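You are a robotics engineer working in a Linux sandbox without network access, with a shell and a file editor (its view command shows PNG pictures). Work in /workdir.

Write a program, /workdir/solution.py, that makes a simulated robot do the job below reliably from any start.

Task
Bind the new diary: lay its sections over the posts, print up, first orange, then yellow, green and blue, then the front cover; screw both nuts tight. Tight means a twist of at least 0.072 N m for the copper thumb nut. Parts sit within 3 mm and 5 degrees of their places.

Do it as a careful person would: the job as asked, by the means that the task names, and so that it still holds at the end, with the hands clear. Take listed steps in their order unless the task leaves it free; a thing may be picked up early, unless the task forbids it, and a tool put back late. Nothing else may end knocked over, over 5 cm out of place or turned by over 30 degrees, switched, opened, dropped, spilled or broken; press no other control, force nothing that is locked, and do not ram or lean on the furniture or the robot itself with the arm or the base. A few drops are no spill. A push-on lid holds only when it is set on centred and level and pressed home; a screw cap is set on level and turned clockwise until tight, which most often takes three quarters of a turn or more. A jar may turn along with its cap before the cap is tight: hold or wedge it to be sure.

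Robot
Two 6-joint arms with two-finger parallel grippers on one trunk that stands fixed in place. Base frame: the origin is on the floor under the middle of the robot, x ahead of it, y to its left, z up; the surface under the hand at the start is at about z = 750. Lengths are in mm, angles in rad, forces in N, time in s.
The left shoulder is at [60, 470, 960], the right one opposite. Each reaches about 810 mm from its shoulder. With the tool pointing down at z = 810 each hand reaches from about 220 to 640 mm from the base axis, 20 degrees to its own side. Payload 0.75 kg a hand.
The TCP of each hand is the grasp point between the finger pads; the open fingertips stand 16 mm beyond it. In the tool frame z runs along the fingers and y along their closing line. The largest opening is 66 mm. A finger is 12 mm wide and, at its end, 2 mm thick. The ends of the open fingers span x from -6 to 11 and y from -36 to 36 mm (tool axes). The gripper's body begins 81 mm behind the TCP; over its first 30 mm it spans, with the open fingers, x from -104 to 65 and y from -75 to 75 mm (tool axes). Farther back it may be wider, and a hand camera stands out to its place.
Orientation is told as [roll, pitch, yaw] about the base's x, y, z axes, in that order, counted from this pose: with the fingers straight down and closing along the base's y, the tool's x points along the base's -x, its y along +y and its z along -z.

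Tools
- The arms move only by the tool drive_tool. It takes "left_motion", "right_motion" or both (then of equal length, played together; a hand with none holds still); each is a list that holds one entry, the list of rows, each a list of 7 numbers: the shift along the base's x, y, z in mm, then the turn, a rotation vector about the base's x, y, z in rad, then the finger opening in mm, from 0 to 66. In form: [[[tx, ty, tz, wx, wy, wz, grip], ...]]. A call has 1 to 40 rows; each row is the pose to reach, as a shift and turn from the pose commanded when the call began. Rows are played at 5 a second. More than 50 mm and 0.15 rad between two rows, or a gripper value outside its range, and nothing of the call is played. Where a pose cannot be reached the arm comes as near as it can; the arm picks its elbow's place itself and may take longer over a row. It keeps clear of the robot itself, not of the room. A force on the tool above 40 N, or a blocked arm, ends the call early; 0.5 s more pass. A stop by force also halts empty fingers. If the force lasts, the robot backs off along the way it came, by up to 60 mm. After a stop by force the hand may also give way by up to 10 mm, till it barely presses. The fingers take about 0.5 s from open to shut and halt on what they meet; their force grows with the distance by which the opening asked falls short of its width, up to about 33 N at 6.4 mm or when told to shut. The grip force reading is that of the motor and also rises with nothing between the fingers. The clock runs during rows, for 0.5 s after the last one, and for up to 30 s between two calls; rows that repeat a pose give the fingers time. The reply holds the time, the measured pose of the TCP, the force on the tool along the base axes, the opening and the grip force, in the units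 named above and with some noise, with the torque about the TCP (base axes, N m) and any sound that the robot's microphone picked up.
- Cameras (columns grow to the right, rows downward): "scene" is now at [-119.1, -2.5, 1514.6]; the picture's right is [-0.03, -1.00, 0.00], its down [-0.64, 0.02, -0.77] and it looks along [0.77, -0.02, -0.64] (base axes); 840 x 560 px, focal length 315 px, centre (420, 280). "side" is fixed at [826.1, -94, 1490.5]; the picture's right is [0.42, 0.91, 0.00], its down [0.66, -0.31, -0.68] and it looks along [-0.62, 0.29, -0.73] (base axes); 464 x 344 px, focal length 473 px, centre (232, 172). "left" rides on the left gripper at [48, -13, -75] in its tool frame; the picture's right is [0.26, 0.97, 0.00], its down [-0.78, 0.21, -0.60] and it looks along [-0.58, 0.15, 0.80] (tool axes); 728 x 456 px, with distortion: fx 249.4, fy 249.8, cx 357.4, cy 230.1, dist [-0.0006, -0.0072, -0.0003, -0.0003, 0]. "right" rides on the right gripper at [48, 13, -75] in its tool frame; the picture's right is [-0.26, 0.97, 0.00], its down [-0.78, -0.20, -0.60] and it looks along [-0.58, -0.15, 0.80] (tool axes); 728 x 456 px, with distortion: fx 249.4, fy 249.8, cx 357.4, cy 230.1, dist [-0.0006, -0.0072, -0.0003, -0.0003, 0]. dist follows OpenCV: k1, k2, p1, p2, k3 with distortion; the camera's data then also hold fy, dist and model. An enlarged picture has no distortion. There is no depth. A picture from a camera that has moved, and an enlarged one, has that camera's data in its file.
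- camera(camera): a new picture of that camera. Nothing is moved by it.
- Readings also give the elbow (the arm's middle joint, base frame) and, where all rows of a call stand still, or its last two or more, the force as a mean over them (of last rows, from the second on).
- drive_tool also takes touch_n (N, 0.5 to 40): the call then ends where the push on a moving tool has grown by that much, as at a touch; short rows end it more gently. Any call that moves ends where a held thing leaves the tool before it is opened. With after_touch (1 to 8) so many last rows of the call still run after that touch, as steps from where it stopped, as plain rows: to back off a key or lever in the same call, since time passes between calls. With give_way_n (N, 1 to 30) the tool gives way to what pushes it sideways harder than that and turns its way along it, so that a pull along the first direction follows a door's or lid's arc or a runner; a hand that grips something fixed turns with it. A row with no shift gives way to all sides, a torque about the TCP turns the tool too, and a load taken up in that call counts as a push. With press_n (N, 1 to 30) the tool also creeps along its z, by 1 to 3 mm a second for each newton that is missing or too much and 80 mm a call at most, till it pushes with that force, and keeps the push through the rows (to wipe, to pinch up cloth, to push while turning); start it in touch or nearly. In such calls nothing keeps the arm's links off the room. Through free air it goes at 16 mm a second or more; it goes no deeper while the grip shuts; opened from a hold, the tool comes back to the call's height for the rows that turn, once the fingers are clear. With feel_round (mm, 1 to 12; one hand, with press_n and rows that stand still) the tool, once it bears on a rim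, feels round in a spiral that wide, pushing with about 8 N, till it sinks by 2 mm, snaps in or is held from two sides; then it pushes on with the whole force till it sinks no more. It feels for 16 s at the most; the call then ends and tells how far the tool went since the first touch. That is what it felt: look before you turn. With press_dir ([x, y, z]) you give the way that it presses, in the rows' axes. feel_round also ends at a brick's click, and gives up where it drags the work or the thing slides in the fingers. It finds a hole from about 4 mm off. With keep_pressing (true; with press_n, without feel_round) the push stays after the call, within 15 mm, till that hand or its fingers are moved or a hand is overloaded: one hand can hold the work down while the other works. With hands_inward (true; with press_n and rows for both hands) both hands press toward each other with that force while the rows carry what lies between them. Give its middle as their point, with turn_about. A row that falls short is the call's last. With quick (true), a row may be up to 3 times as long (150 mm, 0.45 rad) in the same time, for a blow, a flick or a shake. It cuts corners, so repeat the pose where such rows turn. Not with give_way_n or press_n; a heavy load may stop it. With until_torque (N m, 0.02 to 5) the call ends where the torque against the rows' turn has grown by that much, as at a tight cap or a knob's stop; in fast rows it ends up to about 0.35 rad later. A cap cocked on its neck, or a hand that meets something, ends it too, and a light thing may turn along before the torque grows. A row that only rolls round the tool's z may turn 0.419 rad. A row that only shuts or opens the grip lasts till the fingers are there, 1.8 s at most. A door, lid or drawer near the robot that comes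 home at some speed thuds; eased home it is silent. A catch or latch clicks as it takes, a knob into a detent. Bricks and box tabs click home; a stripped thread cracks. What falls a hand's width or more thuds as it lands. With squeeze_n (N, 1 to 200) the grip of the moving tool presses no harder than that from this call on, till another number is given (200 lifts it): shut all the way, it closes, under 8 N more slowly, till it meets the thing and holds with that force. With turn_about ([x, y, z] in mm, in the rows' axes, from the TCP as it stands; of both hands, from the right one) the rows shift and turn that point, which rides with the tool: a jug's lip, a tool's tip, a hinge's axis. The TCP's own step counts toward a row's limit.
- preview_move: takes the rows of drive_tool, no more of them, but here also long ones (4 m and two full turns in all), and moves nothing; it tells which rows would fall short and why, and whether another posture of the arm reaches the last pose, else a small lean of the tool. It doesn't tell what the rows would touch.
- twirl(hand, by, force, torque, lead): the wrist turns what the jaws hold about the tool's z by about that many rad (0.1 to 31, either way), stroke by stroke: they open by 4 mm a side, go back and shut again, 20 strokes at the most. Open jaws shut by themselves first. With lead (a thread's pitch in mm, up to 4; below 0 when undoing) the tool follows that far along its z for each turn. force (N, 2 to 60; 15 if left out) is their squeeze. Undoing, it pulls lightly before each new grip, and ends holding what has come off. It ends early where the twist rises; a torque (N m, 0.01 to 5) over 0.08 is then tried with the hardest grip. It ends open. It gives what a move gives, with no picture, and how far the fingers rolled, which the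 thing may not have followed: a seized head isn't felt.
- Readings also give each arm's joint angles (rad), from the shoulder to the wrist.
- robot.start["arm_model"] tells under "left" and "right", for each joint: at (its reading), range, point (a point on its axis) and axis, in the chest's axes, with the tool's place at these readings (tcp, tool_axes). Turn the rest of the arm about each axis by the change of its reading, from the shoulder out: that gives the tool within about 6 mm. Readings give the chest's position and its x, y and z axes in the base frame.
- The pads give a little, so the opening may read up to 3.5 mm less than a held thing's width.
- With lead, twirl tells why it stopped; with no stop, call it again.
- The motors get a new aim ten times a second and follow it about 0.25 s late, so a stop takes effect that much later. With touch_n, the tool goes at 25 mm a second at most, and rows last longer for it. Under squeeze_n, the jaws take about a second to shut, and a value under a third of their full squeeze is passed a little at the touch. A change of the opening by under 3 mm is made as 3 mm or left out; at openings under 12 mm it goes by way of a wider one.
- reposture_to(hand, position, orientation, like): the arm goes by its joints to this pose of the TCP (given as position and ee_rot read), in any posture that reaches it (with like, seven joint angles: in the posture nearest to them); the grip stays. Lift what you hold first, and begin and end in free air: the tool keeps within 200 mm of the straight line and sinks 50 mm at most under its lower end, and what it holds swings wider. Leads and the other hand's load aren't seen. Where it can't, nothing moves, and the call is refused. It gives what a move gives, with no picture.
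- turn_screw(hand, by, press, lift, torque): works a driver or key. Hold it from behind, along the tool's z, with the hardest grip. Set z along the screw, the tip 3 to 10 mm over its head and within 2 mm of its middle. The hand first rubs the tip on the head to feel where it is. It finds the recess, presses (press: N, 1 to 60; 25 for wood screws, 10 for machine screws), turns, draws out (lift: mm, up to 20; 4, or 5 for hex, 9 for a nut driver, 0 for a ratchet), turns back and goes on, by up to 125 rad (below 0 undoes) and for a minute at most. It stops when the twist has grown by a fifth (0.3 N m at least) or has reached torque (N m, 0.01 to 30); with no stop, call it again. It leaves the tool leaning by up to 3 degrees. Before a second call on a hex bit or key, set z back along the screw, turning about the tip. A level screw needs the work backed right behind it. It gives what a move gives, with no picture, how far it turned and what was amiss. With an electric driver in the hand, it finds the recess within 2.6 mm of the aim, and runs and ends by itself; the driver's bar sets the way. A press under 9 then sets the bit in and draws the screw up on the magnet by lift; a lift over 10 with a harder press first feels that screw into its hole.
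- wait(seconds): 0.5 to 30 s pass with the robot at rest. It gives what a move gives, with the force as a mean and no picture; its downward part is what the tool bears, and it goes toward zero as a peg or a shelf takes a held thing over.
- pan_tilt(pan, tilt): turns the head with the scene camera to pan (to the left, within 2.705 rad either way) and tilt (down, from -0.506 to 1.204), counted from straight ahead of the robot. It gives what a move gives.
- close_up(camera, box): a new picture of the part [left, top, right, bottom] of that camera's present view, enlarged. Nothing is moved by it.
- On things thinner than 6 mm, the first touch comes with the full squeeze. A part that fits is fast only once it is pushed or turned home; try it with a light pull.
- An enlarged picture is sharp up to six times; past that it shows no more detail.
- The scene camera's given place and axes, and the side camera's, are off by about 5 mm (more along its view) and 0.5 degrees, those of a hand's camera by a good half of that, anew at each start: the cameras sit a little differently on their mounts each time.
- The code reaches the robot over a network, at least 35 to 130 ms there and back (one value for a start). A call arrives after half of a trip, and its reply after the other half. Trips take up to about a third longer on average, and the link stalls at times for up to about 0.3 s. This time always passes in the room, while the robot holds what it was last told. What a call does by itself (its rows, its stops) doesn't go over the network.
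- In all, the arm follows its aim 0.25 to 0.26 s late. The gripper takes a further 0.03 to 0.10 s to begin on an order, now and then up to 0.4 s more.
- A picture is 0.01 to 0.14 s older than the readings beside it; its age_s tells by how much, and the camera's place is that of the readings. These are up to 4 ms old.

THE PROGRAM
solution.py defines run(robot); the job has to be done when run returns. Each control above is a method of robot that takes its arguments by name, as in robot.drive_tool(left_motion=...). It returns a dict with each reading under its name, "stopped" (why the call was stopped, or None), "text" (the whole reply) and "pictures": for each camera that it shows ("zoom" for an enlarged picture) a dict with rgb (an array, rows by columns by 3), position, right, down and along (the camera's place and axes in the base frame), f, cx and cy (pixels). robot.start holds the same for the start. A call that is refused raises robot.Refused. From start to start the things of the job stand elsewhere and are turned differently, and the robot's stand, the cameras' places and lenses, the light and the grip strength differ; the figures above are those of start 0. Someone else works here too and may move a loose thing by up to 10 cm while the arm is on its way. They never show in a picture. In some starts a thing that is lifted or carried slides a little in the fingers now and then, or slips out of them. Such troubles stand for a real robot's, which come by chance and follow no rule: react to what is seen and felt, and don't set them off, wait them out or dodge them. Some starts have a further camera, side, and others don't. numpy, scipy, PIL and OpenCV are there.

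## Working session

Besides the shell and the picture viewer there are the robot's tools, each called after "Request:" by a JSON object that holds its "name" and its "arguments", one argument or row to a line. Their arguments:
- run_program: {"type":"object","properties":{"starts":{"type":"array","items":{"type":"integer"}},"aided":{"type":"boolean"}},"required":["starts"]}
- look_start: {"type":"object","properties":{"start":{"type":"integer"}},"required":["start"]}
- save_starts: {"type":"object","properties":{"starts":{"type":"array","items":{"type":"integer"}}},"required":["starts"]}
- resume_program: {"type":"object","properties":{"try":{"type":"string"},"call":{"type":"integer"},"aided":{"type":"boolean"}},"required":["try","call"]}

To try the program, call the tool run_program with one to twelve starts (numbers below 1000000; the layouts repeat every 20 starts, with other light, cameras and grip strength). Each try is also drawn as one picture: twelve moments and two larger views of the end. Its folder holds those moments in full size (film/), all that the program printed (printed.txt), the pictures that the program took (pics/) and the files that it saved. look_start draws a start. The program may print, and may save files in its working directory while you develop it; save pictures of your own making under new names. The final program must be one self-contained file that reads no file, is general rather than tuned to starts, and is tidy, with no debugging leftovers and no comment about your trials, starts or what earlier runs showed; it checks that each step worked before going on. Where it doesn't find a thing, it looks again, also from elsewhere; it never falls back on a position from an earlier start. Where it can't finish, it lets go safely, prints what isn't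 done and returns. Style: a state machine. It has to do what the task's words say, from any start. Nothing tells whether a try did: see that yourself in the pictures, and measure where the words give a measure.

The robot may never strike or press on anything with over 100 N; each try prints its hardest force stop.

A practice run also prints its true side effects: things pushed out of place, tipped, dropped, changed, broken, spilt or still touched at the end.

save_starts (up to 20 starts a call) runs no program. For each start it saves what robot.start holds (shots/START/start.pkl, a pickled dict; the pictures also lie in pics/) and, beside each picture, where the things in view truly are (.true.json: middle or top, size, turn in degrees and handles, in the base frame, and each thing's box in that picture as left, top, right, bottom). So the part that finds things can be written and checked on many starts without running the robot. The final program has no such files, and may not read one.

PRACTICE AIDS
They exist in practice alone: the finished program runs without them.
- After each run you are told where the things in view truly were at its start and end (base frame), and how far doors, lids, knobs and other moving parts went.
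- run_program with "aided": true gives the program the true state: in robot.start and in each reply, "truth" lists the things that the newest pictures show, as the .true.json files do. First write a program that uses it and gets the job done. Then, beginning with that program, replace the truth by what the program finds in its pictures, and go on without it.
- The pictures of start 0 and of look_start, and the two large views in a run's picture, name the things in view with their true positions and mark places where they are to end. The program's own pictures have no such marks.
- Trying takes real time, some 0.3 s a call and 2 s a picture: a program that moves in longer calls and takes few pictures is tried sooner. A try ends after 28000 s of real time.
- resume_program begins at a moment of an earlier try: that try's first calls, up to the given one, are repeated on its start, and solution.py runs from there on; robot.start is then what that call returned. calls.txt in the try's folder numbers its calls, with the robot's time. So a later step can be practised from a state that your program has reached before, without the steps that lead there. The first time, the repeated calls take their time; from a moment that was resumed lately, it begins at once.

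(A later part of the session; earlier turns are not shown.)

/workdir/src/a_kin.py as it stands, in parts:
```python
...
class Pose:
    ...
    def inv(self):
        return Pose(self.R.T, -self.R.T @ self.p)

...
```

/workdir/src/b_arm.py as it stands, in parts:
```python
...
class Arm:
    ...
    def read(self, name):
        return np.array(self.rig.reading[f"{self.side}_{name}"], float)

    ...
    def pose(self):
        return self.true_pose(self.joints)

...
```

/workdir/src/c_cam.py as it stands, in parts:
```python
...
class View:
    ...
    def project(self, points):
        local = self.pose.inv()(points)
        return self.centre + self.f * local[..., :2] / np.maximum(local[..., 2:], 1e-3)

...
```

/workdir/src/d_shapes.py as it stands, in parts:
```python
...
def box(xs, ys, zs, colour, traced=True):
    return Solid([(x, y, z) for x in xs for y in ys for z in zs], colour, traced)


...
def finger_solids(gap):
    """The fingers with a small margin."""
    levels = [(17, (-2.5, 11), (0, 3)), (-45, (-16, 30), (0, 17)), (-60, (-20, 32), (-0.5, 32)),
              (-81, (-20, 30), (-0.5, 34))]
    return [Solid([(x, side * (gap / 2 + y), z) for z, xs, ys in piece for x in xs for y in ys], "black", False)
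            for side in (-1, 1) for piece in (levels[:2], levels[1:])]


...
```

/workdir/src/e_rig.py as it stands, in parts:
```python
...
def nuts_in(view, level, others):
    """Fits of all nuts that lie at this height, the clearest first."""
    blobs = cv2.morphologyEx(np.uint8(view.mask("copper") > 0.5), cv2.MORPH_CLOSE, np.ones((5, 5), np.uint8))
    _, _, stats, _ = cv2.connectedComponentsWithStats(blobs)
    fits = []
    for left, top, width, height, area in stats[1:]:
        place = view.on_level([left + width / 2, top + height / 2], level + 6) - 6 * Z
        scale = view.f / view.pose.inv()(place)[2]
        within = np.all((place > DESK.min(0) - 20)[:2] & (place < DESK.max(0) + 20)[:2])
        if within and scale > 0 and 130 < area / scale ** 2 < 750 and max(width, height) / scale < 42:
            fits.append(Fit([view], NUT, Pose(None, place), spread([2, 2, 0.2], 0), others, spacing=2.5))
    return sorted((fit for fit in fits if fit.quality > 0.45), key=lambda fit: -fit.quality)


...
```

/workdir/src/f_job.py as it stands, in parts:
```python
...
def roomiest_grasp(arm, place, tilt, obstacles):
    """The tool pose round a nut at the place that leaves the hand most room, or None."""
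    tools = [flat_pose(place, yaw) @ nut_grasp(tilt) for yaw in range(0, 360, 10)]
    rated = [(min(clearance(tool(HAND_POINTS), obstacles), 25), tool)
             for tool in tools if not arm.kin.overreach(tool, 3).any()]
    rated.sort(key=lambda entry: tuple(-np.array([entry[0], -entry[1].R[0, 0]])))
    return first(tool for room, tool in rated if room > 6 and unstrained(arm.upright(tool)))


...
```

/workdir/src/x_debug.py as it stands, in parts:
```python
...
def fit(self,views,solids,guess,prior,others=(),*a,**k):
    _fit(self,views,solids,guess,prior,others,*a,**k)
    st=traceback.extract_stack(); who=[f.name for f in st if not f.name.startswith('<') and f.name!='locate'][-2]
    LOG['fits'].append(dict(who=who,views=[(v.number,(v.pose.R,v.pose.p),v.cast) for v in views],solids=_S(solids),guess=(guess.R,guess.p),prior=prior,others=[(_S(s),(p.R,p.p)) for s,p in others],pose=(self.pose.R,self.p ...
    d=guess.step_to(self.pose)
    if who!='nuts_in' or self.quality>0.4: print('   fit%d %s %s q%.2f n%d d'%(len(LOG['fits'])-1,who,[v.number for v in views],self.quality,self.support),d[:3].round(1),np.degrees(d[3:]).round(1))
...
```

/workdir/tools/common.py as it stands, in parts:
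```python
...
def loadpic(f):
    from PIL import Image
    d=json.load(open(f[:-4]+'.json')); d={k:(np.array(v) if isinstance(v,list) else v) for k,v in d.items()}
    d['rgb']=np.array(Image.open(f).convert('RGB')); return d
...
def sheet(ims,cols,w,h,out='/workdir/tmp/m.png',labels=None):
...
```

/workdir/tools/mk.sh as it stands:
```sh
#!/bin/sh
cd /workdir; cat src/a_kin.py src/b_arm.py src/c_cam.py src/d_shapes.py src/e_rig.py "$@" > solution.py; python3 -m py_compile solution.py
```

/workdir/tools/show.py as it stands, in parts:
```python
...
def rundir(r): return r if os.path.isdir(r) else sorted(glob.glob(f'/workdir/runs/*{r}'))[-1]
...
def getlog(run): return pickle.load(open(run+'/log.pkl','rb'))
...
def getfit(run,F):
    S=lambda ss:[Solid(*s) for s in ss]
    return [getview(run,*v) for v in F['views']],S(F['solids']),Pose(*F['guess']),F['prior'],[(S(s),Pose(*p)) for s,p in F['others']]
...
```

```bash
        solids, arms = filled_sorter(slots), self.arm_bodies()
        view = rig.look(self.sorter(corners_of(solids)))
        self.sorter = locate("the sorter", [view], solids, self.sorter, on_desk(3, 2), arms)
        around = [(filled_sorter({other: y for other, y in slots.items() if other is not part}), self.sorter)]
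        standing = locate(part.name, [view], part.solids, self.sorter @ part.in_slot(slots[part]),
                          spread([3, 1, 1], [3, 0.3, 1], Z * part.half[1]), around + arms)
        ready = (standing @ LEFT_GRASP).advanced(-45)
        left.grip = 26
        left.swing(left.solve(ready.shifted(Z * 50), LEFT_AT_SORTER))
        left.move(ready, speed=10)
        view = rig.look(standing([[74, -52, 0], [74, 10, 0], [0, -52, 0]]), left)
        standing = locate(part.name, [view], part.solids, standing, sideways(standing), around + self.arm_bodies(), 0.3)
        self.take_part(left, standing, LEFT_GRASP)
        left.berth = left.wish
        left.rise()
        left.confirm(part.thickness, part.name)
        return State.HAND_OVER

    def take_part(self, arm, pose, grasp):
        tool = pose @ grasp
        arm.move(tool.advanced(-36), speed=8)
        arm.settle(tool.advanced(-36).p, tolerance=2.5)
        arm.move(tool, speed=8)
        arm.settle(tool.p, tolerance=1.0)
        arm.grasp(self.part.thickness, self.part.name)
        self.held = arm.pose.inv() @ pose
        arm.cargo = self.held(self.part.corners)

    def hand_over(self):
        """The right hand takes the part by its fore edge, so that it can lay it down print up."""
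        rig, left, right, part = self.rig, self.left, self.right, self.part
        left.swing(left.solve(HAND_OVER_POSE @ self.held.inv(), LEFT_AT_HAND_OVER))
        offered = left.pose @ self.held
        view = rig.look(offered(part.corners))
        offered = locate(part.name, [view], part.solids, offered, in_fingers(offered), self.arm_bodies())
        ready = (offered @ RIGHT_GRASP).advanced(-45)
        right.grip = 26
        right.swing(right.solve(ready.shifted(-70 * Y), RIGHT_AT_HAND_OVER))
        right.move(ready)
        view = rig.look(offered([[-74, -52, 0], [30, -52, 0], [-20, 50, 0]]), right)
        offered = locate(part.name, [view], part.solids, offered, sideways(offered), self.arm_bodies(), 0.3)
        self.take_part(right, offered, RIGHT_GRASP)
        right.berth = right.solve(self.tool_for_holes_at(POSTS[0, 2]), RIGHT_AT_CRADLE)
        left.release(26)
        left.move(left.goal.advanced(-50), left.goal.advanced(-50).shifted(120 * Y))
        right.confirm(part.thickness, part.name)
        return State.THREAD

    def tool_for_holes_at(self, height):
        """The holes stand on the posts' lines; the lower they are, the more the hand leans to clear the desk."""
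        lean = rot(-X * max(0.07, (30 - height) / 171))
        holes = Pose(lean, [0, POSTS[0, 1], height]) @ Pose(None, -self.part.holes.mean(0))
        return self.cradle @ holes @ self.held.inv()

    def thread(self):
        """Bring the holes over the tops of the posts; if they bear on them, lift and try a little aside."""
        right, part, top = self.right, self.part, POSTS[0, 2]
        right.swing(right.solve(self.tool_for_holes_at(top + 110), RIGHT_AT_CRADLE))
        self.watch_posts()
        right.move(self.tool_for_holes_at(top + 14), speed=10)
        for aside in (0 * X, 0 * X, X, -X, Y, -Y):
            for height in (4, 2):
                self.sight_holes()
                middle, tops = self.held(part.holes.mean(0)), self.cradle(POSTS.mean(0) + aside)
                right.move(self.tool_for_holes_at(top + height), speed=3)
                right.settle(tops + height * Z, middle, 0.25 * height, (1, 1, 0.4))
            right.settle(tops - 5 * Z, middle, tries=2)
            if self.sight_holes()[:, 2].max() < -2:
                return State.LOWER
            right.move(right.goal.shifted(14 * Z), speed=3)
        raise Trouble(f"{part.name} does not go over the posts")

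    def lower(self):
        right = self.right
        right.move(self.tool_for_holes_at(min(self.stack_top + 2, POSTS[0, 2] - 6)), speed=1.5)
        right.release(12)
        right.move(right.goal.shifted(self.cradle.R @ [-5, -42, 2]), speed=5)
        right.rise()
        return State.CHECK_PART

    def check_part(self):
        part = self.part
        place = Pose(None, [0, POSTS[0, 1] - part.holes[0, 1], self.stack_top + part.half[2]])
        seen = self.sight_part(self.cradle @ place)
        seen = self.cradle.inv() @ seen
        error = place.step_to(seen)
        if np.linalg.norm(error[:3]) > 3 or np.linalg.norm(error[3:]) > np.radians(5):
            raise Trouble(f"{part.name} does not lie in its place")
        self.laid.append(seen)
        return State.CHOOSE

    # ---- the nuts

    def slide_cradle(self):
        """Draw the cradle nearer when a post is beyond the arm's length, and push it back afterwards."""
        right = self.right
        self.find_cradle()
        before, tool = self.cradle.p, self.cradle @ CRADLE_GRASP
        right.grip = 50
        right.swing(right.upright(tool.advanced(-40).shifted(130 * Z)))
        right.move(tool.advanced(-40), speed=10)
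        right.settle(tool.advanced(-40).p, tolerance=2.0)
        right.move(tool, speed=6)
        right.grasp(CRADLE_WALL, "the cradle")
        right.move(right.goal.shifted(self.slide), speed=3)
        right.release(50)
        right.move(right.goal.advanced(-40), speed=6)
        self.find_cradle()
        self.slid += self.cradle.p - before
        if np.linalg.norm(self.cradle.p - before - self.slide) > 12:
            raise Trouble("the cradle did not slide as planned")
        return State.CHOOSE

    def obstacles(self):
        book = box((-89, 89), (-65, 67), (-CRADLE_HEIGHT, 0), "brown"), box((-77, 77), (-56, 56), (0, STACK_HEIGHT), "navy")
        trunk = box((-200, 195), (-600, 600), (0, 840), "black")
        return [(book, self.cradle), (SORTER, self.sorter), ([trunk], Pose()),
                *((NUT, Pose(None, place)) for place in (*self.loose_nuts[1:], *self.cradle(POSTS - 6 * Z)))]

    def find_nut(self):
        for view in self.desk_views():
            around = [(CRADLE, self.cradle), (SORTER, self.sorter), *self.stack(), *self.arm_bodies()]
            self.loose_nuts = [fit.pose.p for fit in nuts_in(view, self.table, around)]
            if self.loose_nuts:
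                return State.PICK_NUT
        raise Trouble("no loose nut was found")

    def plan_pick(self):
        """The arm, its grasp, and the pose at which it passes the nut on if the right hand cannot take it upright."""
        nut, obstacles = self.loose_nuts[0], self.obstacles()
        tool = roomiest_grasp(self.right, nut, 0, obstacles)
        if tool:
            return self.right, tool, None
        spots = self.cradle([(x, y, -CRADLE_HEIGHT) for x in range(-80, 101, 15) for y in range(100, 180, 15)])
        spots = sorted(spots, key=lambda spot: np.linalg.norm(spot - self.left.kin.shoulder))
        spots = [spot for spot in spots if clearance([spot + 5 * Z], obstacles) > 32
                 and not self.right.kin.overreach(Pose(TOOL_DOWN, spot), 12).any()
                 and roomiest_grasp(self.right, spot, 0, obstacles)]
        for tilt in sorted(range(-48, 49, 4), key=abs):
            for arm in (self.right, self.left):
                tool = roomiest_grasp(arm, nut, tilt, obstacles)
                relay = tool and first(roomiest_grasp(arm, spot, tilt, obstacles) for spot in spots)
                if relay:
                    return arm, tool, relay
        self.loose_nuts.reverse()
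        raise Trouble("no hand can get at the nut")

    def descend(self, arm, tool, height, seed=None):
        """Come down from free air to the given height above a tool pose."""
        above = arm.raised(tool, FREE_AIR + 25 - tool.p[2])
        arm.swing(arm.upright(above) if seed is None else arm.solve(above, seed))
        arm.move(arm.raised(tool, (above.p[2] - tool.p[2] + height) / 2), arm.raised(tool, height), speed=10)

    def pick_nut(self):
        arm, tool, self.relay = self.plan_pick()
        self.park(self.left if arm is self.right else self.right)
        arm.grip = NUT_OPENING
        self.descend(arm, tool, 22)
        nut = self.sight_nut(arm, self.loose_nuts[0], 4)
        tool = tool.shifted(nut - self.loose_nuts[0])
        arm.move(tool.shifted(16 * Z), tool.shifted(3 * Z), speed=5)
        arm.settle(tool.p, tolerance=0.6)
        arm.grasp(NUT_WIDTH, "the nut")
        self.held = Pose(arm.pose.R.T, arm.pose.inv()(nut) * [1, 0, 1])
        arm.berth = arm.wish
        arm.rise()
        arm.confirm(NUT_WIDTH, "the nut")
        return State.PASS_NUT if self.relay else State.SET_NUT

    def pass_nut(self):
        """Stand the nut beside the cradle, where the right hand can take it from straight above."""
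        arm = self.left if self.left.holds(NUT_WIDTH) else self.right
        self.descend(arm, self.relay, 6)
        arm.settle(self.relay.p + Z, tolerance=1.0)
        arm.confirm(NUT_WIDTH, "the nut")
        self.loose_nuts[0] = np.array([*(arm.pose @ self.held).p[:2], self.table])
        arm.release(NUT_OPENING)
        arm.rise()
        return State.PICK_NUT

    def stroke_start(self, height):
        """Joints that hold a nut on the present post with the wrist wound back."""
        q = self.right.upright(Pose(None, self.on_post(self.post, height)) @ nut_grasp(0))
        if q is None:
            raise Trouble("the right arm does not reach the post")
        return np.r_[q[:6], -STROKE]

    def set_nut(self):
        """Press the nut lightly onto the tip of the post."""
        right, top = self.right, POSTS[0, 2]
        q = self.stroke_start(top)
        self.descend(right, right.true_pose(q), 30, q)
        tip = self.on_post(self.post, top)
        view = self.rig.look([tip, right.pose(self.held.p)], right)
        tip = locate("the post", [view], POST_TIP, Pose(None, tip), spread([2, 2, 0.1], 0), right.bodies(), 0.3, 2).p
        fit = Fit([view], NUT, right.pose @ self.held, spread([1, 0.2, 0.2], 0.2, axes=right.pose.R), right.bodies(), 2)
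        NOTE('in hand', self.held.p, (right.pose.inv() @ fit.pose).p)
        for aside in (0, 0, 1.5, -1.5, 3, -3):
            underside = self.held.p + aside * X
            right.move(right.goal.shifted(tip + 3 * Z - right.goal(underside)), speed=5)
            right.settle(tip + 2 * Z, underside, 0.5, (1, 1, 0.5))
            right.settle(tip - 5 * Z, underside, tries=3)
            right.confirm(NUT_WIDTH, "the nut")
            NOTE('seat', right.pose(underside) - tip, right.read('wrist_force'))
            if right.pose(underside)[2] < tip[2] - 0.7:
                self.screwed[self.post], right.berth = top - 1.7, None
                self.put_cradle(self.cradle.shifted(tip - self.on_post(self.post, top)))
                return State.TIGHTEN
            right.move(right.goal.shifted(14 * Z), speed=3)
        raise Trouble("the nut does not go onto the post")

    def grip_screwed_nut(self):
        """Centre the open fingers on the nut, their tips just clear of the cover, and shut them."""
        right, expected = self.right, self.on_post(self.post, self.screwed[self.post])
        self.put_cradle(self.cradle.shifted(self.sight_nut(right, expected, 2.5) - expected))
        target = self.on_post(self.post, STACK_HEIGHT + 0.5) + nut_grasp(0).p
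        if right.pose.p[2] > target[2] + 8:
            right.move(Pose(right.goal.R, target + 16 * Z), Pose(right.goal.R, target + 3 * Z), speed=5)
        right.settle(target, tolerance=0.8)
        right.grasp(NUT_WIDTH, "the nut")

    def regrip_nut(self):
        q = self.stroke_start(STACK_HEIGHT)
        self.right.grip = NUT_OPENING
        self.descend(self.right, self.right.true_pose(q), 24, q)
        self.grip_screwed_nut()
        return State.TIGHTEN

    def tighten(self):
        """Turn the nut stroke by stroke; once it resists, measure its twist against that of the idle wrist."""
        right, post, turned = self.right, self.post, 0.0
        for _ in range(18):
            before = right.joints[6]
            ran_free = right.roll(STROKE, 0.14, until_torque=TIGHT)
            turn = right.joints[6] - before
            turned += turn
            self.screwed[post] = max(self.screwed[post] - PITCH * turn / (2 * np.pi), STACK_HEIGHT)
            NOTE('stroke', round(turn, 2), round(turned / 6.283, 2), right.pose.p - self.on_post(post, STACK_HEIGHT + 16), right.gap, right.read('torque')[2])
            right.release(NUT_OPENING)
            right.settle(np.r_[right.pose.p[:2], self.on_post(post, STACK_HEIGHT + 1)[2] + nut_grasp(0).p[2]], tolerance=1.5)
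            right.roll(-STROKE - (0 if ran_free else 0.5), 0.4)
            idle = None if ran_free else right.twist_after(0.25)
            self.grip_screwed_nut()
            if not ran_free:
                twist = right.twist_after(0.25) - idle
                NOTE('twist', idle, twist, right.pose.p - self.on_post(post, STACK_HEIGHT + 16), right.gap)
                if twist > TIGHT + TWIST_DOUBT:
                    self.twists = {post: twist} if turned > 1 else {**self.twists, post: twist}
                    right.release(NUT_OPENING)
                    right.rise()
                    return State.CHOOSE
        raise Trouble("the nut does not get tight")

    # ---- setbacks and the end

    def withdraw(self, arm):
        """Open the hand a little, draw it off whatever it is near and lift it."""
        arm.release(min(66.0, max(arm.gap + 10, 14.0)))
        if arm.goal.R[2, 2] > -0.9:
            with suppress(Trouble):
                arm.move(arm.goal.advanced(-40), speed=5)
        arm.rise()

    def recover(self):
        """Get the hands into free air and go on from what they hold."""
        left, right = self.left, self.right
        laying = len(self.laid) < len(PARTS)
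        carrier = first(arm for arm in self.rig.arms
                        if arm.berth is not None and arm.holds(self.part.thickness if laying else NUT_WIDTH))
        for arm in (right, left):
            if arm is not carrier:
                self.withdraw(arm)
                self.park(arm)
        if not self.calibrated:
            return State.SURVEY
        if carrier is left:
            left.rise()
            return State.HAND_OVER if laying else State.PASS_NUT
        self.find_cradle()
        if carrier is right:
            return State.THREAD if laying else State.PASS_NUT if self.relay else State.SET_NUT
        if self.failed[-1] in (State.THREAD, State.LOWER):
            self.watch_posts()
            return State.CHECK_PART
        return State.CHOOSE

    def finish(self):
        """Set down whatever is still held, clear the hands and say how the job stands."""
        for arm in (self.right, self.left):
            if arm.berth is not None:
                with suppress(Trouble):
                    arm.rise()
                    arm.swing(arm.solve(arm.raised(arm.true_pose(arm.berth), 130), arm.berth))
                    arm.move(arm.true_pose(arm.berth).shifted(2 * Z), speed=5)
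            with suppress(Trouble):
                if arm.lowest(arm.wish) < FREE_AIR - 10 or not arm.grip:
                    self.withdraw(arm)
                self.park(arm)
        undone = [f"{part.name} is not on the posts" for part in PARTS[len(self.laid):]]
        undone += [f"the {name} nut is not {'tight' if post in self.screwed else 'on its post'}"
                   for post, name in enumerate(("near", "far")) if post not in self.twists]
        if undone:
            print("Not done: " + "; ".join(undone) + ".")
        else:
            print("The diary is bound; the nuts bear {:.2f} and {:.2f} N m.".format(*self.twists.values()))


def run(robot):
    Binder(robot).run()
EOF
python3 - <<'EOF'
def sub(f,a,b,n=1):
    s=open(f).read(); assert s.count(a)>=1,(f,a); open(f,'w').write(s.replace(a,b))
sub('/workdir/src/e_rig.py','def sweep(','''def sideways(pose):
    """The spread of a part whose place is known well but for the way that it faces."""
    return spread([0.3, 0.3, 1.5], [0.4, 0.4, 0.1], axes=pose.R)


def in_fingers(pose):
    return spread([3, 3, 0.6], [0.7, 0.7, 3], axes=pose.R)


def sweep(''')
sub('/workdir/src/e_rig.py','''        if scale > 0 and 130 < area''','''        within = np.all((place > DESK.min(0) - 20)[:2] & (place < DESK.max(0) + 20)[:2])
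        if within and scale > 0 and 130 < area''')
sub('/workdir/src/d_shapes.py','NUT_WIDTH = 20.0','NUT_WIDTH, PITCH = 20.0, 0.8')
f='/workdir/src/x_debug.py'
sub(f,"    _follow(self,path,*a,**k)\n","    r=_follow(self,path,*a,**k)\n")
sub(f,"len(self.cargo)))\n","len(self.cargo)))\n    return r\n")
sub(f,"who=[f.name for f in st if not f.name.startswith('<')][-2]","who=[f.name for f in st if not f.name.startswith('<') and f.name!='locate'][-2]")
sub(f,"import copy, base64, zlib","""def NOTE(*a): print('   [%d]'%CALLS[0],*a)
def _after(cls,name,fn):
    f=getattr(cls,name)
    def g(self,*a,**k):
        r=f(self,*a,**k); fn(self,r,*a); return r
    setattr(cls,name,g)
_after(Binder,'sight_part',lambda j,r,*a:NOTE('holes',((j.cradle.inv()@r)(j.part.holes)-POSTS).ravel().round(1),np.degrees(rotvec((j.cradle.inv()@r).R)).round(1),'gap',j.right.gap,'cradle',j.cradle.p.round(1),tr(j.part.name.split()[1]) or ''))
_after(Binder,'sight_nut',lambda j,r,*a:NOTE('nut at',r.round(1),tr('nuts') or ''))
_after(Binder,'find_cradle',lambda j,r,*a:NOTE('cradle',j.cradle.p.round(1),np.degrees(rotvec(j.cradle.R))[2].round(1),tr('back') or ''))
_after(Binder,'plan_pick',lambda j,r,*a:NOTE('plan',r[0].side,r[1].p.round(1),r[1].R[:,2],r[2] and r[2].p.round(1),'nuts',np.array(j.loose_nuts).round(0).tolist()))
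_after(Arm,'grasp',lambda a,r,*x:NOTE('grasp',a.side,a.gap,a.read('gripper_force')))
_adjust=adjust
def adjust(rig,*a):
    r=_adjust(rig,*a); NOTE('adjust',r[0].p,r[1].round(1),[np.degrees(x.offsets).round(1).tolist() for x in rig.arms]); return r
import copy, base64, zlib""")
sub(f,"if CALLS[0]>1300 or","if CALLS[0]>1600 or")
EOF
tools/mk.sh src/f_job.py src/x_debug.py; python3 -m pyflakes solution.py 2>/dev/null | head
cat > tmp/q3.py <<'EOF'
import sys,time; sys.path.insert(0,'/workdir/tools')
from show import *
exec(open('/workdir/src/f_job.py').read())
class Rb: pass
for s in range(20):
    T=truth(s); rb=Rb(); rb.start=start(s); j=Binder(rb)
    j.cradle=flat_pose([*T['back cover']['centre'][:2],803],0); j.sorter=flat_pose([*T['letter sorter']['centre'][:2],750],T['letter sorter']['yaw']+90)
    j.laid=[Pose()]*5; st=j.choose(); 
    if st is State.SLIDE_CRADLE:
        tool=j.cradle@CRADLE_GRASP; print('  slide',j.slide,j.right.upright(tool),tool.R[:,0],tool(HAND_HULL)[:,2].min()); j.cradle=j.cradle.shifted(j.slide)
    print(s,[T[k]['yaw']-T['letter sorter']['yaw'] for k in T if 'section' in k or 'front' in k],[j.stroke_start(29).round(1) for j.post in (0,1)])
    for k in (1,-1):
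        j.loose_nuts=[np.array([*n[:2],750.]) for n in T['nuts']][::k]; t=time.time()
        try: a,tool,rel=j.plan_pick(); print('    ',a.side,tool.p,'tilt %.0f'%np.degrees(np.arccos(-tool.R[2,2])),'room %.0f'%clearance(tool(HAND_POINTS),j.obstacles()),rel and rel.p,a.upright(tool).round(1),a.upright(a.raised(tool,150)) is not None,'%.1fs'%(time.time()-t))
        except Trouble as e: print('    ',e)
EOF
python3 tmp/q3.py
```

```text
  slide [-11.41 -13.8   -0.  ] [0.67 0.53 0.   2.12 1.67 0.59 0.73] [0.   0.71 0.71] 766.7365440327094
0 [0.0, 0.0, 0.0, 0.0, 180.0] [array([ 1. ,  0.8,  0. ,  1.1,  0. ,  1.3, -2.4]), array([ 0.9,  1. ,  0. ,  0.6,  0. ,  1.5, -2.4])]
     left [494.  171.  767.5] tilt 0 room 26 [313.59  54.2  767.5 ] [ 0.6  0.9  0.   1.2 -0.   1.1 -2.7] True 0.7s
     left [372.   65.  767.5] tilt 0 room 17 [313.59  54.2  767.5 ] [ 0.9  0.8  0.   1.3 -0.   1.  -1.5] True 0.8s
1 [0.0, 0.0, 0.0, 0.0, 180.0] [array([ 0.6,  0.5,  0. ,  1.7,  0. ,  1. , -2.4]), array([ 0.5,  0.7,  0. ,  1.3,  0. ,  1.2, -2.4])]
     right [ 524.  -146.   767.5] tilt 0 room 12 None [0.6 1.  0.  0.9 0.  1.2 2.2] True 0.1s
     right [ 470.  -110.   767.5] tilt 0 room 15 None [ 0.7  0.9  0.   1.1 -0.   1.1 -0.9] True 0.1s
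2 [0.0, 0.0, 0.0, 0.0, 180.0] [array([ 0.8,  0.4,  0. ,  1.7,  0. ,  1. , -2.4]), array([ 0.7,  0.6,  0. ,  1.4,  0. ,  1.2, -2.4])]
     right [371.  -92.  767.5] tilt 0 room 12 None [0.9 0.7 0.  1.5 0.  0.9 2.3] True 0.1s
     right [328.  -67.  767.5] tilt 0 room 19 None [1.  0.7 0.  1.5 0.  0.9 1.2] True 0.1s
  slide [-11.37 -13.75  -0.  ] [0.67 0.53 0.   2.12 1.67 0.59 0.73] [0.   0.71 0.71] 766.7365440327094
3 [0.0, 0.0, 0.0, 0.0, 180.0] [array([ 1. ,  0.8,  0. ,  1.1,  0. ,  1.3, -2.4]), array([ 0.9,  1. ,  0. ,  0.6,  0. ,  1.5, -2.4])]
     left [550.73 117.   768.16] tilt 4 room 38 [313.33  52.55 768.16] [ 0.6  1.2  0.   0.6 -0.   1.3  0.6] True 0.7s
     left [490.    53.27 768.16] tilt 4 room 26 [313.33  52.55 768.16] [ 0.8  1.1  0.   0.7  0.1  1.3 -0.8] True 0.7s
4 [0.0, 0.0, 0.0, 0.0, 180.0] [array([ 0.9,  0.7,  0. ,  1.3,  0. ,  1.2, -2.4]), array([ 0.8,  0.9,  0. ,  0.9,  0. ,  1.4, -2.4])]
     left [423.   17.  767.5] tilt 0 room 12 [325.   18.  767.5] [ 0.9  1.1  0.   0.8 -0.   1.3 -0.9] True 1.5s
     left [474.3   21.18 768.74] tilt 8 room 16 [324.85  17.14 768.74] [ 0.8  1.1  0.   0.7  0.1  1.2 -0.4] True 1.4s
  slide [-34.68 -37.13  -0.  ] [0.59 0.6  0.   1.95 1.46 0.63 0.9 ] [0.   0.71 0.71] 766.7365440327094
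5 [0.0, 0.0, 0.0, 0.0, 180.0] [array([ 0.9,  0.8,  0. ,  1.1,  0. ,  1.3, -2.4]), array([ 0.8,  1. ,  0. ,  0.6,  0. ,  1.5, -2.4])]
     left [348.  286.  767.5] tilt 0 room 30 [340.32  30.87 767.5 ] [0.6 0.4 0.  2.1 0.  0.6 0.6] True 1.0s
     left [570.  218.  767.5] tilt 0 room 26 [340.32  30.87 767.5 ] [ 0.5  1.   0.   0.9 -0.   1.2 -2.3] True 1.1s
  slide [-11.17 -10.66  -0.  ] [0.47 0.56 0.   2.06 1.45 0.69 0.78] [0.   0.71 0.71] 766.7365440327094
6 [0.0, 0.0, 0.0, 0.0, 180.0] [array([ 0.9,  0.7,  0. ,  1.1,  0. ,  1.3, -2.4]), array([ 0.8,  1. ,  0. ,  0.6,  0. ,  1.5, -2.4])]
     left [428.7    1.3  768.16] tilt 4 room 18 [363.83  -9.39 768.16] [ 0.9  1.1  0.   0.7  0.1  1.3 -0.9] True 0.6s
     left [382.   34.  767.5] tilt 0 room 22 [363.83  22.34 767.5 ] [0.9 0.9 0.  1.1 0.  1.1 0.6] True 0.9s
7 [0.0, 0.0, 0.0, 0.0, 180.0] [array([ 1. ,  0.5,  0. ,  1.6,  0. ,  1. , -2.4]), array([ 0.8,  0.6,  0. ,  1.4,  0. ,  1.2, -2.4])]
     right [339.  -22.  767.5] tilt 0 room 15 None [ 1.   0.9  0.   1.2 -0.   1.1 -2.5] True 0.1s
     right [271.   -9.  767.5] tilt 0 room 10 None [1.1 0.8 0.  1.4 0.  1.  1.1] True 0.1s
8 [0.0, 0.0, 0.0, 0.0, 180.0] [array([ 1.1,  0.7,  0. ,  1.1,  0. ,  1.3, -2.4]), array([ 0.9,  0.9,  0. ,  0.8,  0. ,  1.4, -2.4])]
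     left [408.   93.  767.5] tilt 0 room 18 [275.   68.  767.5] [0.8 0.8 0.  1.3 0.  1.  2.4] True 1.1s
     left [468.   67.  767.5] tilt 0 room 22 [275.   68.  767.5] [ 0.8  1.   0.   0.9 -0.   1.3 -0.8] True 1.1s
9 [0.0, 0.0, 0.0, 0.0, 180.0] [array([ 0.9,  0.6,  0. ,  1.5,  0. ,  1.1, -2.4]), array([ 0.8,  0.7,  0. ,  1.1,  0. ,  1.3, -2.4])]
     right [ 287.  -124.   767.5] tilt 0 room 12 None [1.  0.5 0.  1.8 0.  0.8 1. ] True 0.1s
     left [537.11  35.51 769.64] tilt 16 room 19 [324.04 -16.65 769.64] [ 0.8  1.2  0.   0.6 -0.1  1.1  0.3] True 3.8s
10 [0.0, 0.0, 0.0, 0.0, 180.0] [array([ 1. ,  0.5,  0. ,  1.6,  0. ,  1. , -2.4]), array([ 0.8,  0.6,  0. ,  1.4,  0. ,  1.2, -2.4])]
     right [462.49 -17.14 768.16] tilt 4 room 12 [318.89  -0.68 768.16] [ 0.9  1.2  0.   0.6 -0.   1.3  0.3] True 4.6s
     right [276.  -29.  767.5] tilt 0 room 12 None [1.1 0.7 0.  1.4 0.  1.  1.1] True 0.1s
11 [0.0, 0.0, 0.0, 0.0, 180.0] [array([ 1.1,  0.4,  0. ,  1.8,  0. ,  1. , -2.4]), array([ 0.9,  0.5,  0. ,  1.6,  0. ,  1.1, -2.4])]
     right [321.  -34.  767.5] tilt 0 room 13 None [1.  0.8 0.  1.3 0.  1.  2.8] True 0.1s
     left [249.44 -42.67 768.74] tilt 8 room 8 [239.24 -16.56 768.74] [ 1.2  0.9  0.   1.2  0.1  1.  -1.2] True 3.4s
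12 [0.0, 0.0, 0.0, 0.0, 180.0] [array([ 1. ,  0.6,  0. ,  1.4,  0. ,  1.1, -2.4]), array([ 0.9,  0.7,  0. ,  1.1,  0. ,  1.3, -2.4])]
     right [248.   35.  767.5] tilt 0 room 8 None [ 1.2  0.9  0.   1.1 -0.   1.1 -2.5] True 0.1s
     right [377.   11.  767.5] tilt 0 room 12 None [1.  1.1 0.  0.8 0.  1.3 2.4] True 0.1s
13 [0.0, 0.0, 0.0, 0.0, 180.0] [array([ 0.9,  0.4,  0. ,  1.8,  0. ,  1. , -2.4]), array([ 0.8,  0.5,  0. ,  1.6,  0. ,  1.1, -2.4])]
     right [352.  -91.  767.5] tilt 0 room 13 None [0.9 0.7 0.  1.5 0.  0.9 2.5] True 0.1s
     right [263.   81.  767.5] tilt 0 room 8 None [1.2 1.1 0.  0.7 0.  1.3 0.2] True 0.1s
14 [0.0, 0.0, 0.0, 0.0, 180.0] [array([ 1.1,  0.7,  0. ,  1.1,  0. ,  1.3, -2.4]), array([ 0.9,  0.9,  0. ,  0.8,  0. ,  1.4, -2.4])]
     no hand can get at the nut
     right [311.   56.  767.5] tilt 0 room 12 None [1.1 1.1 0.  0.7 0.  1.3 2.5] True 0.1s
15 [0.0, 0.0, 0.0, 0.0, 180.0] [array([ 0.9,  0.7,  0. ,  1.3,  0. ,  1.2, -2.4]), array([ 0.8,  0.9,  0. ,  0.9,  0. ,  1.4, -2.4])]
     right [319.   28.  767.5] tilt 0 room 18 None [1.1 1.  0.  1.  0.  1.2 2.7] True 0.3s
     left [312.  109.  767.5] tilt 0 room 25 [370.   18.  767.5] [1.  0.6 0.  1.7 0.  0.8 1. ] True 0.9s
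16 [0.0, 0.0, 0.0, 0.0, 180.0] [array([ 0.8,  0.7,  0. ,  1.3,  0. ,  1.2, -2.4]), array([ 0.7,  0.9,  0. ,  0.8,  0. ,  1.4, -2.4])]
     left [364.  131.  767.5] tilt 0 room 24 [375.   13.  767.5] [0.8 0.6 0.  1.6 0.  0.9 1. ] True 2.4s
     left [497.32 -43.87 770.32] tilt 28 room 7 [370.75  13.   770.32] [ 0.9  1.2  0.   0.7 -0.2  0.9  0.5] True 3.2s
17 [0.0, 0.0, 0.0, 0.0, 180.0] [array([ 0.8,  0.4,  0. ,  1.7,  0. ,  1. , -2.4]), array([ 0.7,  0.6,  0. ,  1.4,  0. ,  1.2, -2.4])]
     right [495.  -93.  767.5] tilt 0 room 19 None [0.7 1.  0.  0.8 0.  1.3 2.3] True 0.1s
     left [545.43  14.71 770.18] tilt 24 room 14 [321.91 -52.54 770.18] [ 0.7  1.1  0.   0.7  0.2  0.9 -0.4] True 4.1s
18 [0.0, 0.0, 0.0, 0.0, 180.0] [array([ 1. ,  0.5,  0. ,  1.6,  0. ,  1. , -2.4]), array([ 0.8,  0.6,  0. ,  1.4,  0. ,  1.2, -2.4])]
     right [333.  -32.  767.5] tilt 0 room 12 None [1.  0.8 0.  1.3 0.  1.  2.8] True 0.1s
     right [427.  -31.  767.5] tilt 0 room 18 None [0.9 1.  0.  0.9 0.  1.2 2.1] True 0.1s
19 [0.0, 0.0, 0.0, 0.0, 180.0] [array([ 1. ,  0.5,  0. ,  1.6,  0. ,  1. , -2.4]), array([ 0.8,  0.6,  0. ,  1.4,  0. ,  1.2, -2.4])]
     left [284.03 184.78 769.96] tilt 20 room 26 [453.43 -45.68 769.96] [ 0.7  0.4  0.   2.1  0.6  0.6 -1.9] True 1.2s
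     left [396.   180.05 769.96] tilt 20 room 21 [453.43 -45.68 769.96] [ 0.6  0.5  0.   1.9  0.5  0.6 -1.4] True 1.2s
```

```bash
cd /workdir && cat > tmp/q4.py <<'EOF'
import sys; sys.path.insert(0,'/workdir/tools')
from show import *
run=rundir('012_start11'); log=getlog(run)
ims=[]
Fs=[F for F in log['fits'] if F['who'] in('hand_over',)][:1]+[F for F in log['fits'] if F['who']=='sight_part'][:2]
for F in Fs:
    vs,S,g,pr,oth=getfit(run,F); v=vs[0]; im=v.rgb.copy()
    for so,p in oth:
        for s in so:
            if s.colour=='black':
                pts=p(s.corners)
                if (v.pose.inv()(pts)[:,2]>10).all(): cv2.polylines(im,[cv2.convexHull(v.project(pts).astype(np.int32))],True,(0,255,0),1)
    ims.append(im)
pic=loadpic('/workdir/shots/11/pics/000_scene.png'); ims.append(pic['rgb'])
for f in sorted(glob.glob(run+'/film/*'))[-2:]: ims.append(cv2.imread(f)[:,:,::-1])
sheet(ims,3,620,420)
EOF
python3 tmp/q4.py
```

```text
(no output)
```

View /workdir/tmp/m.png

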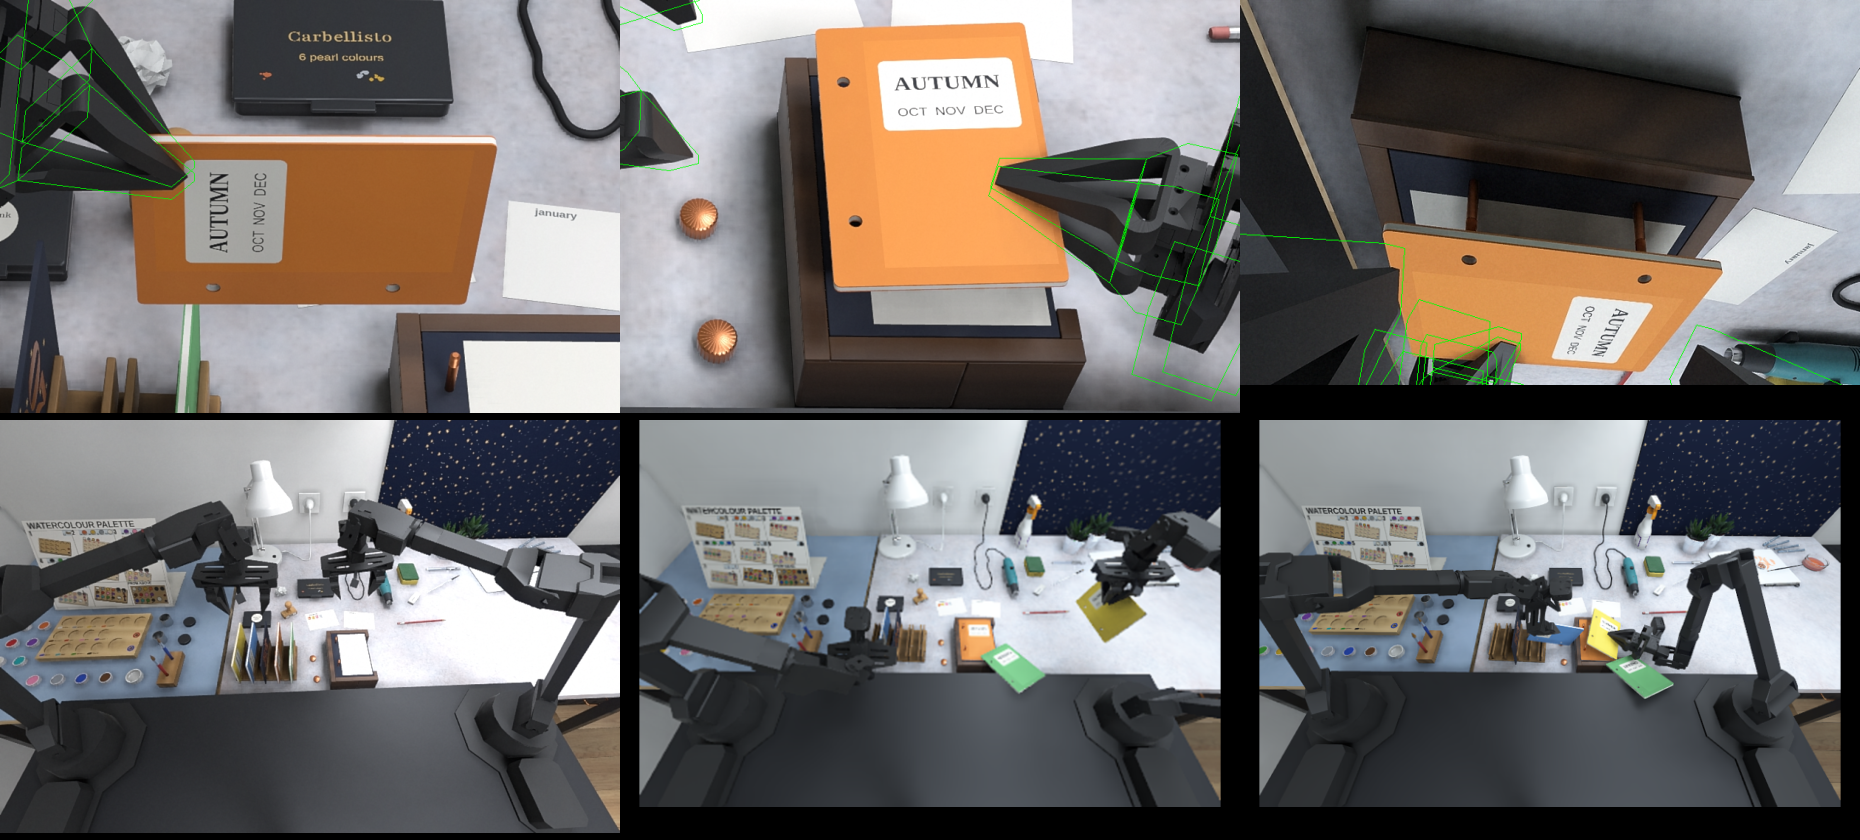

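```bash
cd /workdir && cat > tools/ed.py <<'EOF'
def sub(f,a,b):
    f='/workdir/src/'+{'a':'a_kin','b':'b_arm','c':'c_cam','d':'d_shapes','e':'e_rig','f':'f_job','x':'x_debug'}[f]+'.py'
    s=open(f).read(); assert s.count(a)>=1,(f,a); open(f,'w').write(s.replace(a,b))
def between(f,a,b,new):
    f='/workdir/src/'+{'a':'a_kin','b':'b_arm','c':'c_cam','d':'d_shapes','e':'e_rig','f':'f_job','x':'x_debug'}[f]+'.py'
    s=open(f).read(); i=s.index(a); j=s.index(b,i); open(f,'w').write(s[:i]+new+s[j:])
EOF
PYTHONPATH=tools python3 - <<'EOF'
from ed import *
sub('d','''(-45, (-16, 30), (0, 17)), (-60, (-20, 32), (-0.5, 32)),
              (-81, (-20, 30), (-0.5, 34))]''','''(-45, (-24, 28), (0, 17)), (-60, (-27, 30), (-0.5, 30)),
              (-81, (-27, 30), (-0.5, 32))]''')
sub('f','box((-200, 195), (-600, 600), (0, 840), "black")','box((-200, 190), (-600, 600), (0, 833), "black")')
sub('f','if room > 6 and','if room > 3 and')
sub('f','''            self.loose_nuts = [fit.pose.p for fit in nuts_in(view, self.table, around)]
''','''            fits = sorted(nuts_in(view, self.table, around),
                          key=lambda fit: (fit.quality < 0.7, np.linalg.norm(fit.pose.p - self.right.kin.shoulder)))
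            self.loose_nuts = [fit.pose.p for fit in fits]
''')
sub('e','''    return sorted((fit for fit in fits if fit.quality > 0.45), key=lambda fit: -fit.quality)''','''    return [fit for fit in fits if fit.quality > 0.45]''')
sub('e',', the clearest first','')
EOF
tools/mk.sh src/f_job.py src/x_debug.py; sed -i 's/for s in range(20)/for s in map(int,sys.argv[1:])/' tmp/q3.py; python3 tmp/q3.py 11 12 14 16 19
```

```text
11 [0.0, 0.0, 0.0, 0.0, 180.0] [array([ 1.1,  0.4,  0. ,  1.8,  0. ,  1. , -2.4]), array([ 0.9,  0.5,  0. ,  1.6,  0. ,  1.1, -2.4])]
     right [321.  -34.  767.5] tilt 0 room 13 None [1.  0.8 0.  1.3 0.  1.  2.8] True 0.1s
     right [250.  -42.  767.5] tilt 0 room 12 None [1.2 0.7 0.  1.6 0.  0.9 2.7] True 0.1s
12 [0.0, 0.0, 0.0, 0.0, 180.0] [array([ 1. ,  0.6,  0. ,  1.4,  0. ,  1.1, -2.4]), array([ 0.9,  0.7,  0. ,  1.1,  0. ,  1.3, -2.4])]
     right [248.   35.  767.5] tilt 0 room 16 None [ 1.2  0.9  0.   1.1 -0.   1.1 -1.6] True 0.1s
     right [377.   11.  767.5] tilt 0 room 12 None [1.  1.1 0.  0.8 0.  1.3 2.6] True 0.1s
14 [0.0, 0.0, 0.0, 0.0, 180.0] [array([ 1.1,  0.7,  0. ,  1.1,  0. ,  1.3, -2.4]), array([ 0.9,  0.9,  0. ,  0.8,  0. ,  1.4, -2.4])]
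     no hand can get at the nut
     right [311.   56.  767.5] tilt 0 room 12 None [1.1 1.1 0.  0.7 0.  1.3 2.7] True 0.1s
16 [0.0, 0.0, 0.0, 0.0, 180.0] [array([ 0.8,  0.7,  0. ,  1.3,  0. ,  1.2, -2.4]), array([ 0.7,  0.9,  0. ,  0.8,  0. ,  1.4, -2.4])]
     left [364.  131.  767.5] tilt 0 room 20 [375.   13.  767.5] [0.8 0.6 0.  1.6 0.  0.9 1. ] True 1.6s
     right [501.   -50.08 768.04] tilt 8 room 4 [370.92  13.   768.04] [0.7 1.1 0.  0.7 0.1 1.3 2.3] True 1.6s
19 [0.0, 0.0, 0.0, 0.0, 180.0] [array([ 1. ,  0.5,  0. ,  1.6,  0. ,  1. , -2.4]), array([ 0.8,  0.6,  0. ,  1.4,  0. ,  1.2, -2.4])]
     left [283.7  184.93 769.96] tilt 20 room 25 [454.64 -44.98 769.96] [ 0.7  0.4  0.   2.2  0.7  0.5 -1.8] True 1.2s
     left [396.   180.05 769.96] tilt 20 room 21 [454.64 -44.98 769.96] [ 0.6  0.5  0.   1.9  0.5  0.6 -1.4] True 1.2s
```

Request:
{"name": "run_program", "arguments": {
  "starts": [31,25],
  "aided": true
}}

```text
start 31: the program ran to its end; ended at 1059 s after 479 calls; force stops 0; side effects: none; picture: runs/026_start31/film.png
truly, at the start (base frame, mm): orange diary section middle [312.0, 67.0, 810.0], turned -92.0 degrees; yellow diary section middle [316.0, 181.0, 810.0], turned -92.0 degrees; green diary section middle [311.0, 29.0, 810.0], turned -92.0 degrees; blue diary section middle [315.0, 143.0, 810.0], turned -92.0 degrees; front cover middle [314.0, 105.0, 812.0], turned 88.0 degrees; copper thumb nut middle [321.0, -34.0, 755.0], turned -41.0 degrees; copper thumb nut middle [250.0, -42.0, 755.0], turned 155.0 degrees; letter sorter middle [314.0, 105.0, 770.0], turned -92.0 degrees; back cover middle [305.0, -147.0, 816.0], turned -90.0 degrees; ink pad lid middle [484.0, 150.0, 765.0], turned to -0.0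 degrees (shut 0.0, open 175.0); binding cradle middle [305.0, -146.0, 776.0], turned -90.0 degrees; ink pad middle [485.0, 150.0, 756.0], turned -90.0 degrees; rubber stamp middle [510.0, 40.0, 781.0], turned -59.0 degrees; blue travel brush middle [333.0, 398.0, 811.0], turned -90.0 degrees; red travel brush middle [277.0, 398.0, 811.0], turned -90.0 degrees; january card middle [474.0, -205.0, 750.0], turned -98.0 degrees
truly, at the end (base frame, mm): orange diary section middle [305.0, -145.0, 805.0], turned -90.0 degrees; yellow diary section middle [305.0, -145.0, 810.0], turned -89.0 degrees; green diary section middle [305.0, -146.0, 815.0], turned -90.0 degrees; blue diary section middle [305.0, -146.0, 820.0], turned -90.0 degrees; front cover middle [314.0, 105.0, 812.0], turned -91.0 degrees; copper thumb nut middle [321.0, -34.0, 755.0], turned -41.0 degrees; copper thumb nut middle [250.0, -42.0, 755.0], turned 155.0 degrees; red travel brush middle [277.0, 398.0, 811.0], turned -90.0 degrees; blue travel brush middle [333.0, 398.0, 811.0], turned -90.0 degrees; brush holder middle [305.0, 398.0, 753.0], turned -90.0 degrees; mixing dish middle [285.0, 503.0, 748.0], turned -90.0 degrees; steel water pot middle [420.0, 463.0, 757.0], turned -90.0 degrees; water pot lid middle [420.0, 388.0, 745.0], turned -90.0 degrees; pencil middle [455.0, -420.0, 754.0], turned -87.0 degrees; steel water pot middle [495.0, 463.0, 757.0], turned -90.0 degrees; water pot lid middle [495.0, 388.0, 745.0], turned -90.0 degrees
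truly, parts that move: ink pad lid turns from 0 (shut) to 175 (open) degrees: -0 at the start, -0 to -0 on the way, -0 at the end; paint tin lid turns from 0 (shut) to 115 (open) degrees: -0 at the start, -0 to -0 on the way, -0 at the end; heat tool switch slides from 0 (shut) to 10 (open) mm: 0 at the start, 0 to 0 on the way, 0 at the end

start 25: the program ran to its end; ended at 871 s after 514 calls; force stops 0; side effects: bind cradle was pushed out of place; picture: runs/026_start25/film.png
truly, at the start (base frame, mm): orange diary section middle [455.0, 172.0, 810.0], turned -90.0 degrees; yellow diary section middle [455.0, 286.0, 810.0], turned -90.0 degrees; green diary section middle [455.0, 134.0, 810.0], turned -90.0 degrees; blue diary section middle [455.0, 248.0, 810.0], turned -90.0 degrees; front cover middle [455.0, 210.0, 812.0], turned 90.0 degrees; copper thumb nut middle [348.0, 286.0, 755.0], turned 15.0 degrees; copper thumb nut middle [570.0, 218.0, 755.0], turned 26.0 degrees; back cover middle [455.0, -47.0, 816.0], turned -90.0 degrees; binding cradle middle [455.0, -46.0, 776.0], turned -90.0 degrees; red travel brush middle [427.0, 498.0, 811.0], turned -90.0 degrees; blue travel brush middle [483.0, 498.0, 811.0], turned -90.0 degrees; letter sorter middle [455.0, 210.0, 770.0], turned -90.0 degrees; brush holder middle [455.0, 498.0, 753.0], turned -90.0 degrees; swatch card middle [632.0, 25.0, 750.0], turned -79.0 degrees; january card middle [624.0, -105.0, 750.0], turned -98.0 degrees; water pot lid middle [570.0, 488.0, 745.0], turned -90.0 degrees
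truly, at the end (base frame, mm): orange diary section middle [394.0, -80.0, 805.0], turned -86.0 degrees; yellow diary section middle [394.0, -80.0, 810.0], turned -86.0 degrees; green diary section middle [394.0, -80.0, 815.0], turned -86.0 degrees; blue diary section middle [394.0, -80.0, 820.0], turned -86.0 degrees; front cover middle [395.0, -82.0, 824.0], turned -86.0 degrees; copper thumb nut middle [432.0, -36.0, 836.0], turned 4.0 degrees; copper thumb nut middle [570.0, 218.0, 755.0], turned 26.0 degrees; back cover middle [395.0, -82.0, 816.0], turned -86.0 degrees; binding cradle middle [395.0, -81.0, 776.0], turned -86.0 degrees; january card middle [624.0, -105.0, 750.0], turned -98.0 degrees; swatch card middle [632.0, 25.0, 750.0], turned -79.0 degrees; letter sorter middle [455.0, 211.0, 770.0], turned -90.0 degrees; red travel brush middle [427.0, 498.0, 811.0], turned -90.0 degrees; rubber stamp middle [660.0, 140.0, 781.0], turned -59.0 degrees; blue travel brush middle [483.0, 498.0, 811.0], turned -90.0 degrees; brush holder middle [455.0, 498.0, 753.0], turned -90.0 degrees
truly, parts that move: ink pad lid turns from 0 (shut) to 175 (open) degrees: -0 at the start, -0 to -0 on the way, -0 at the end; paint tin lid turns from 0 (shut) to 115 (open) degrees: -0 at the start, -0 to -0 on the way, -0 at the end; heat tool switch slides from 0 (shut) to 10 (open) mm: 0 at the start, 0 to 0 on the way, 0 at the end
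```

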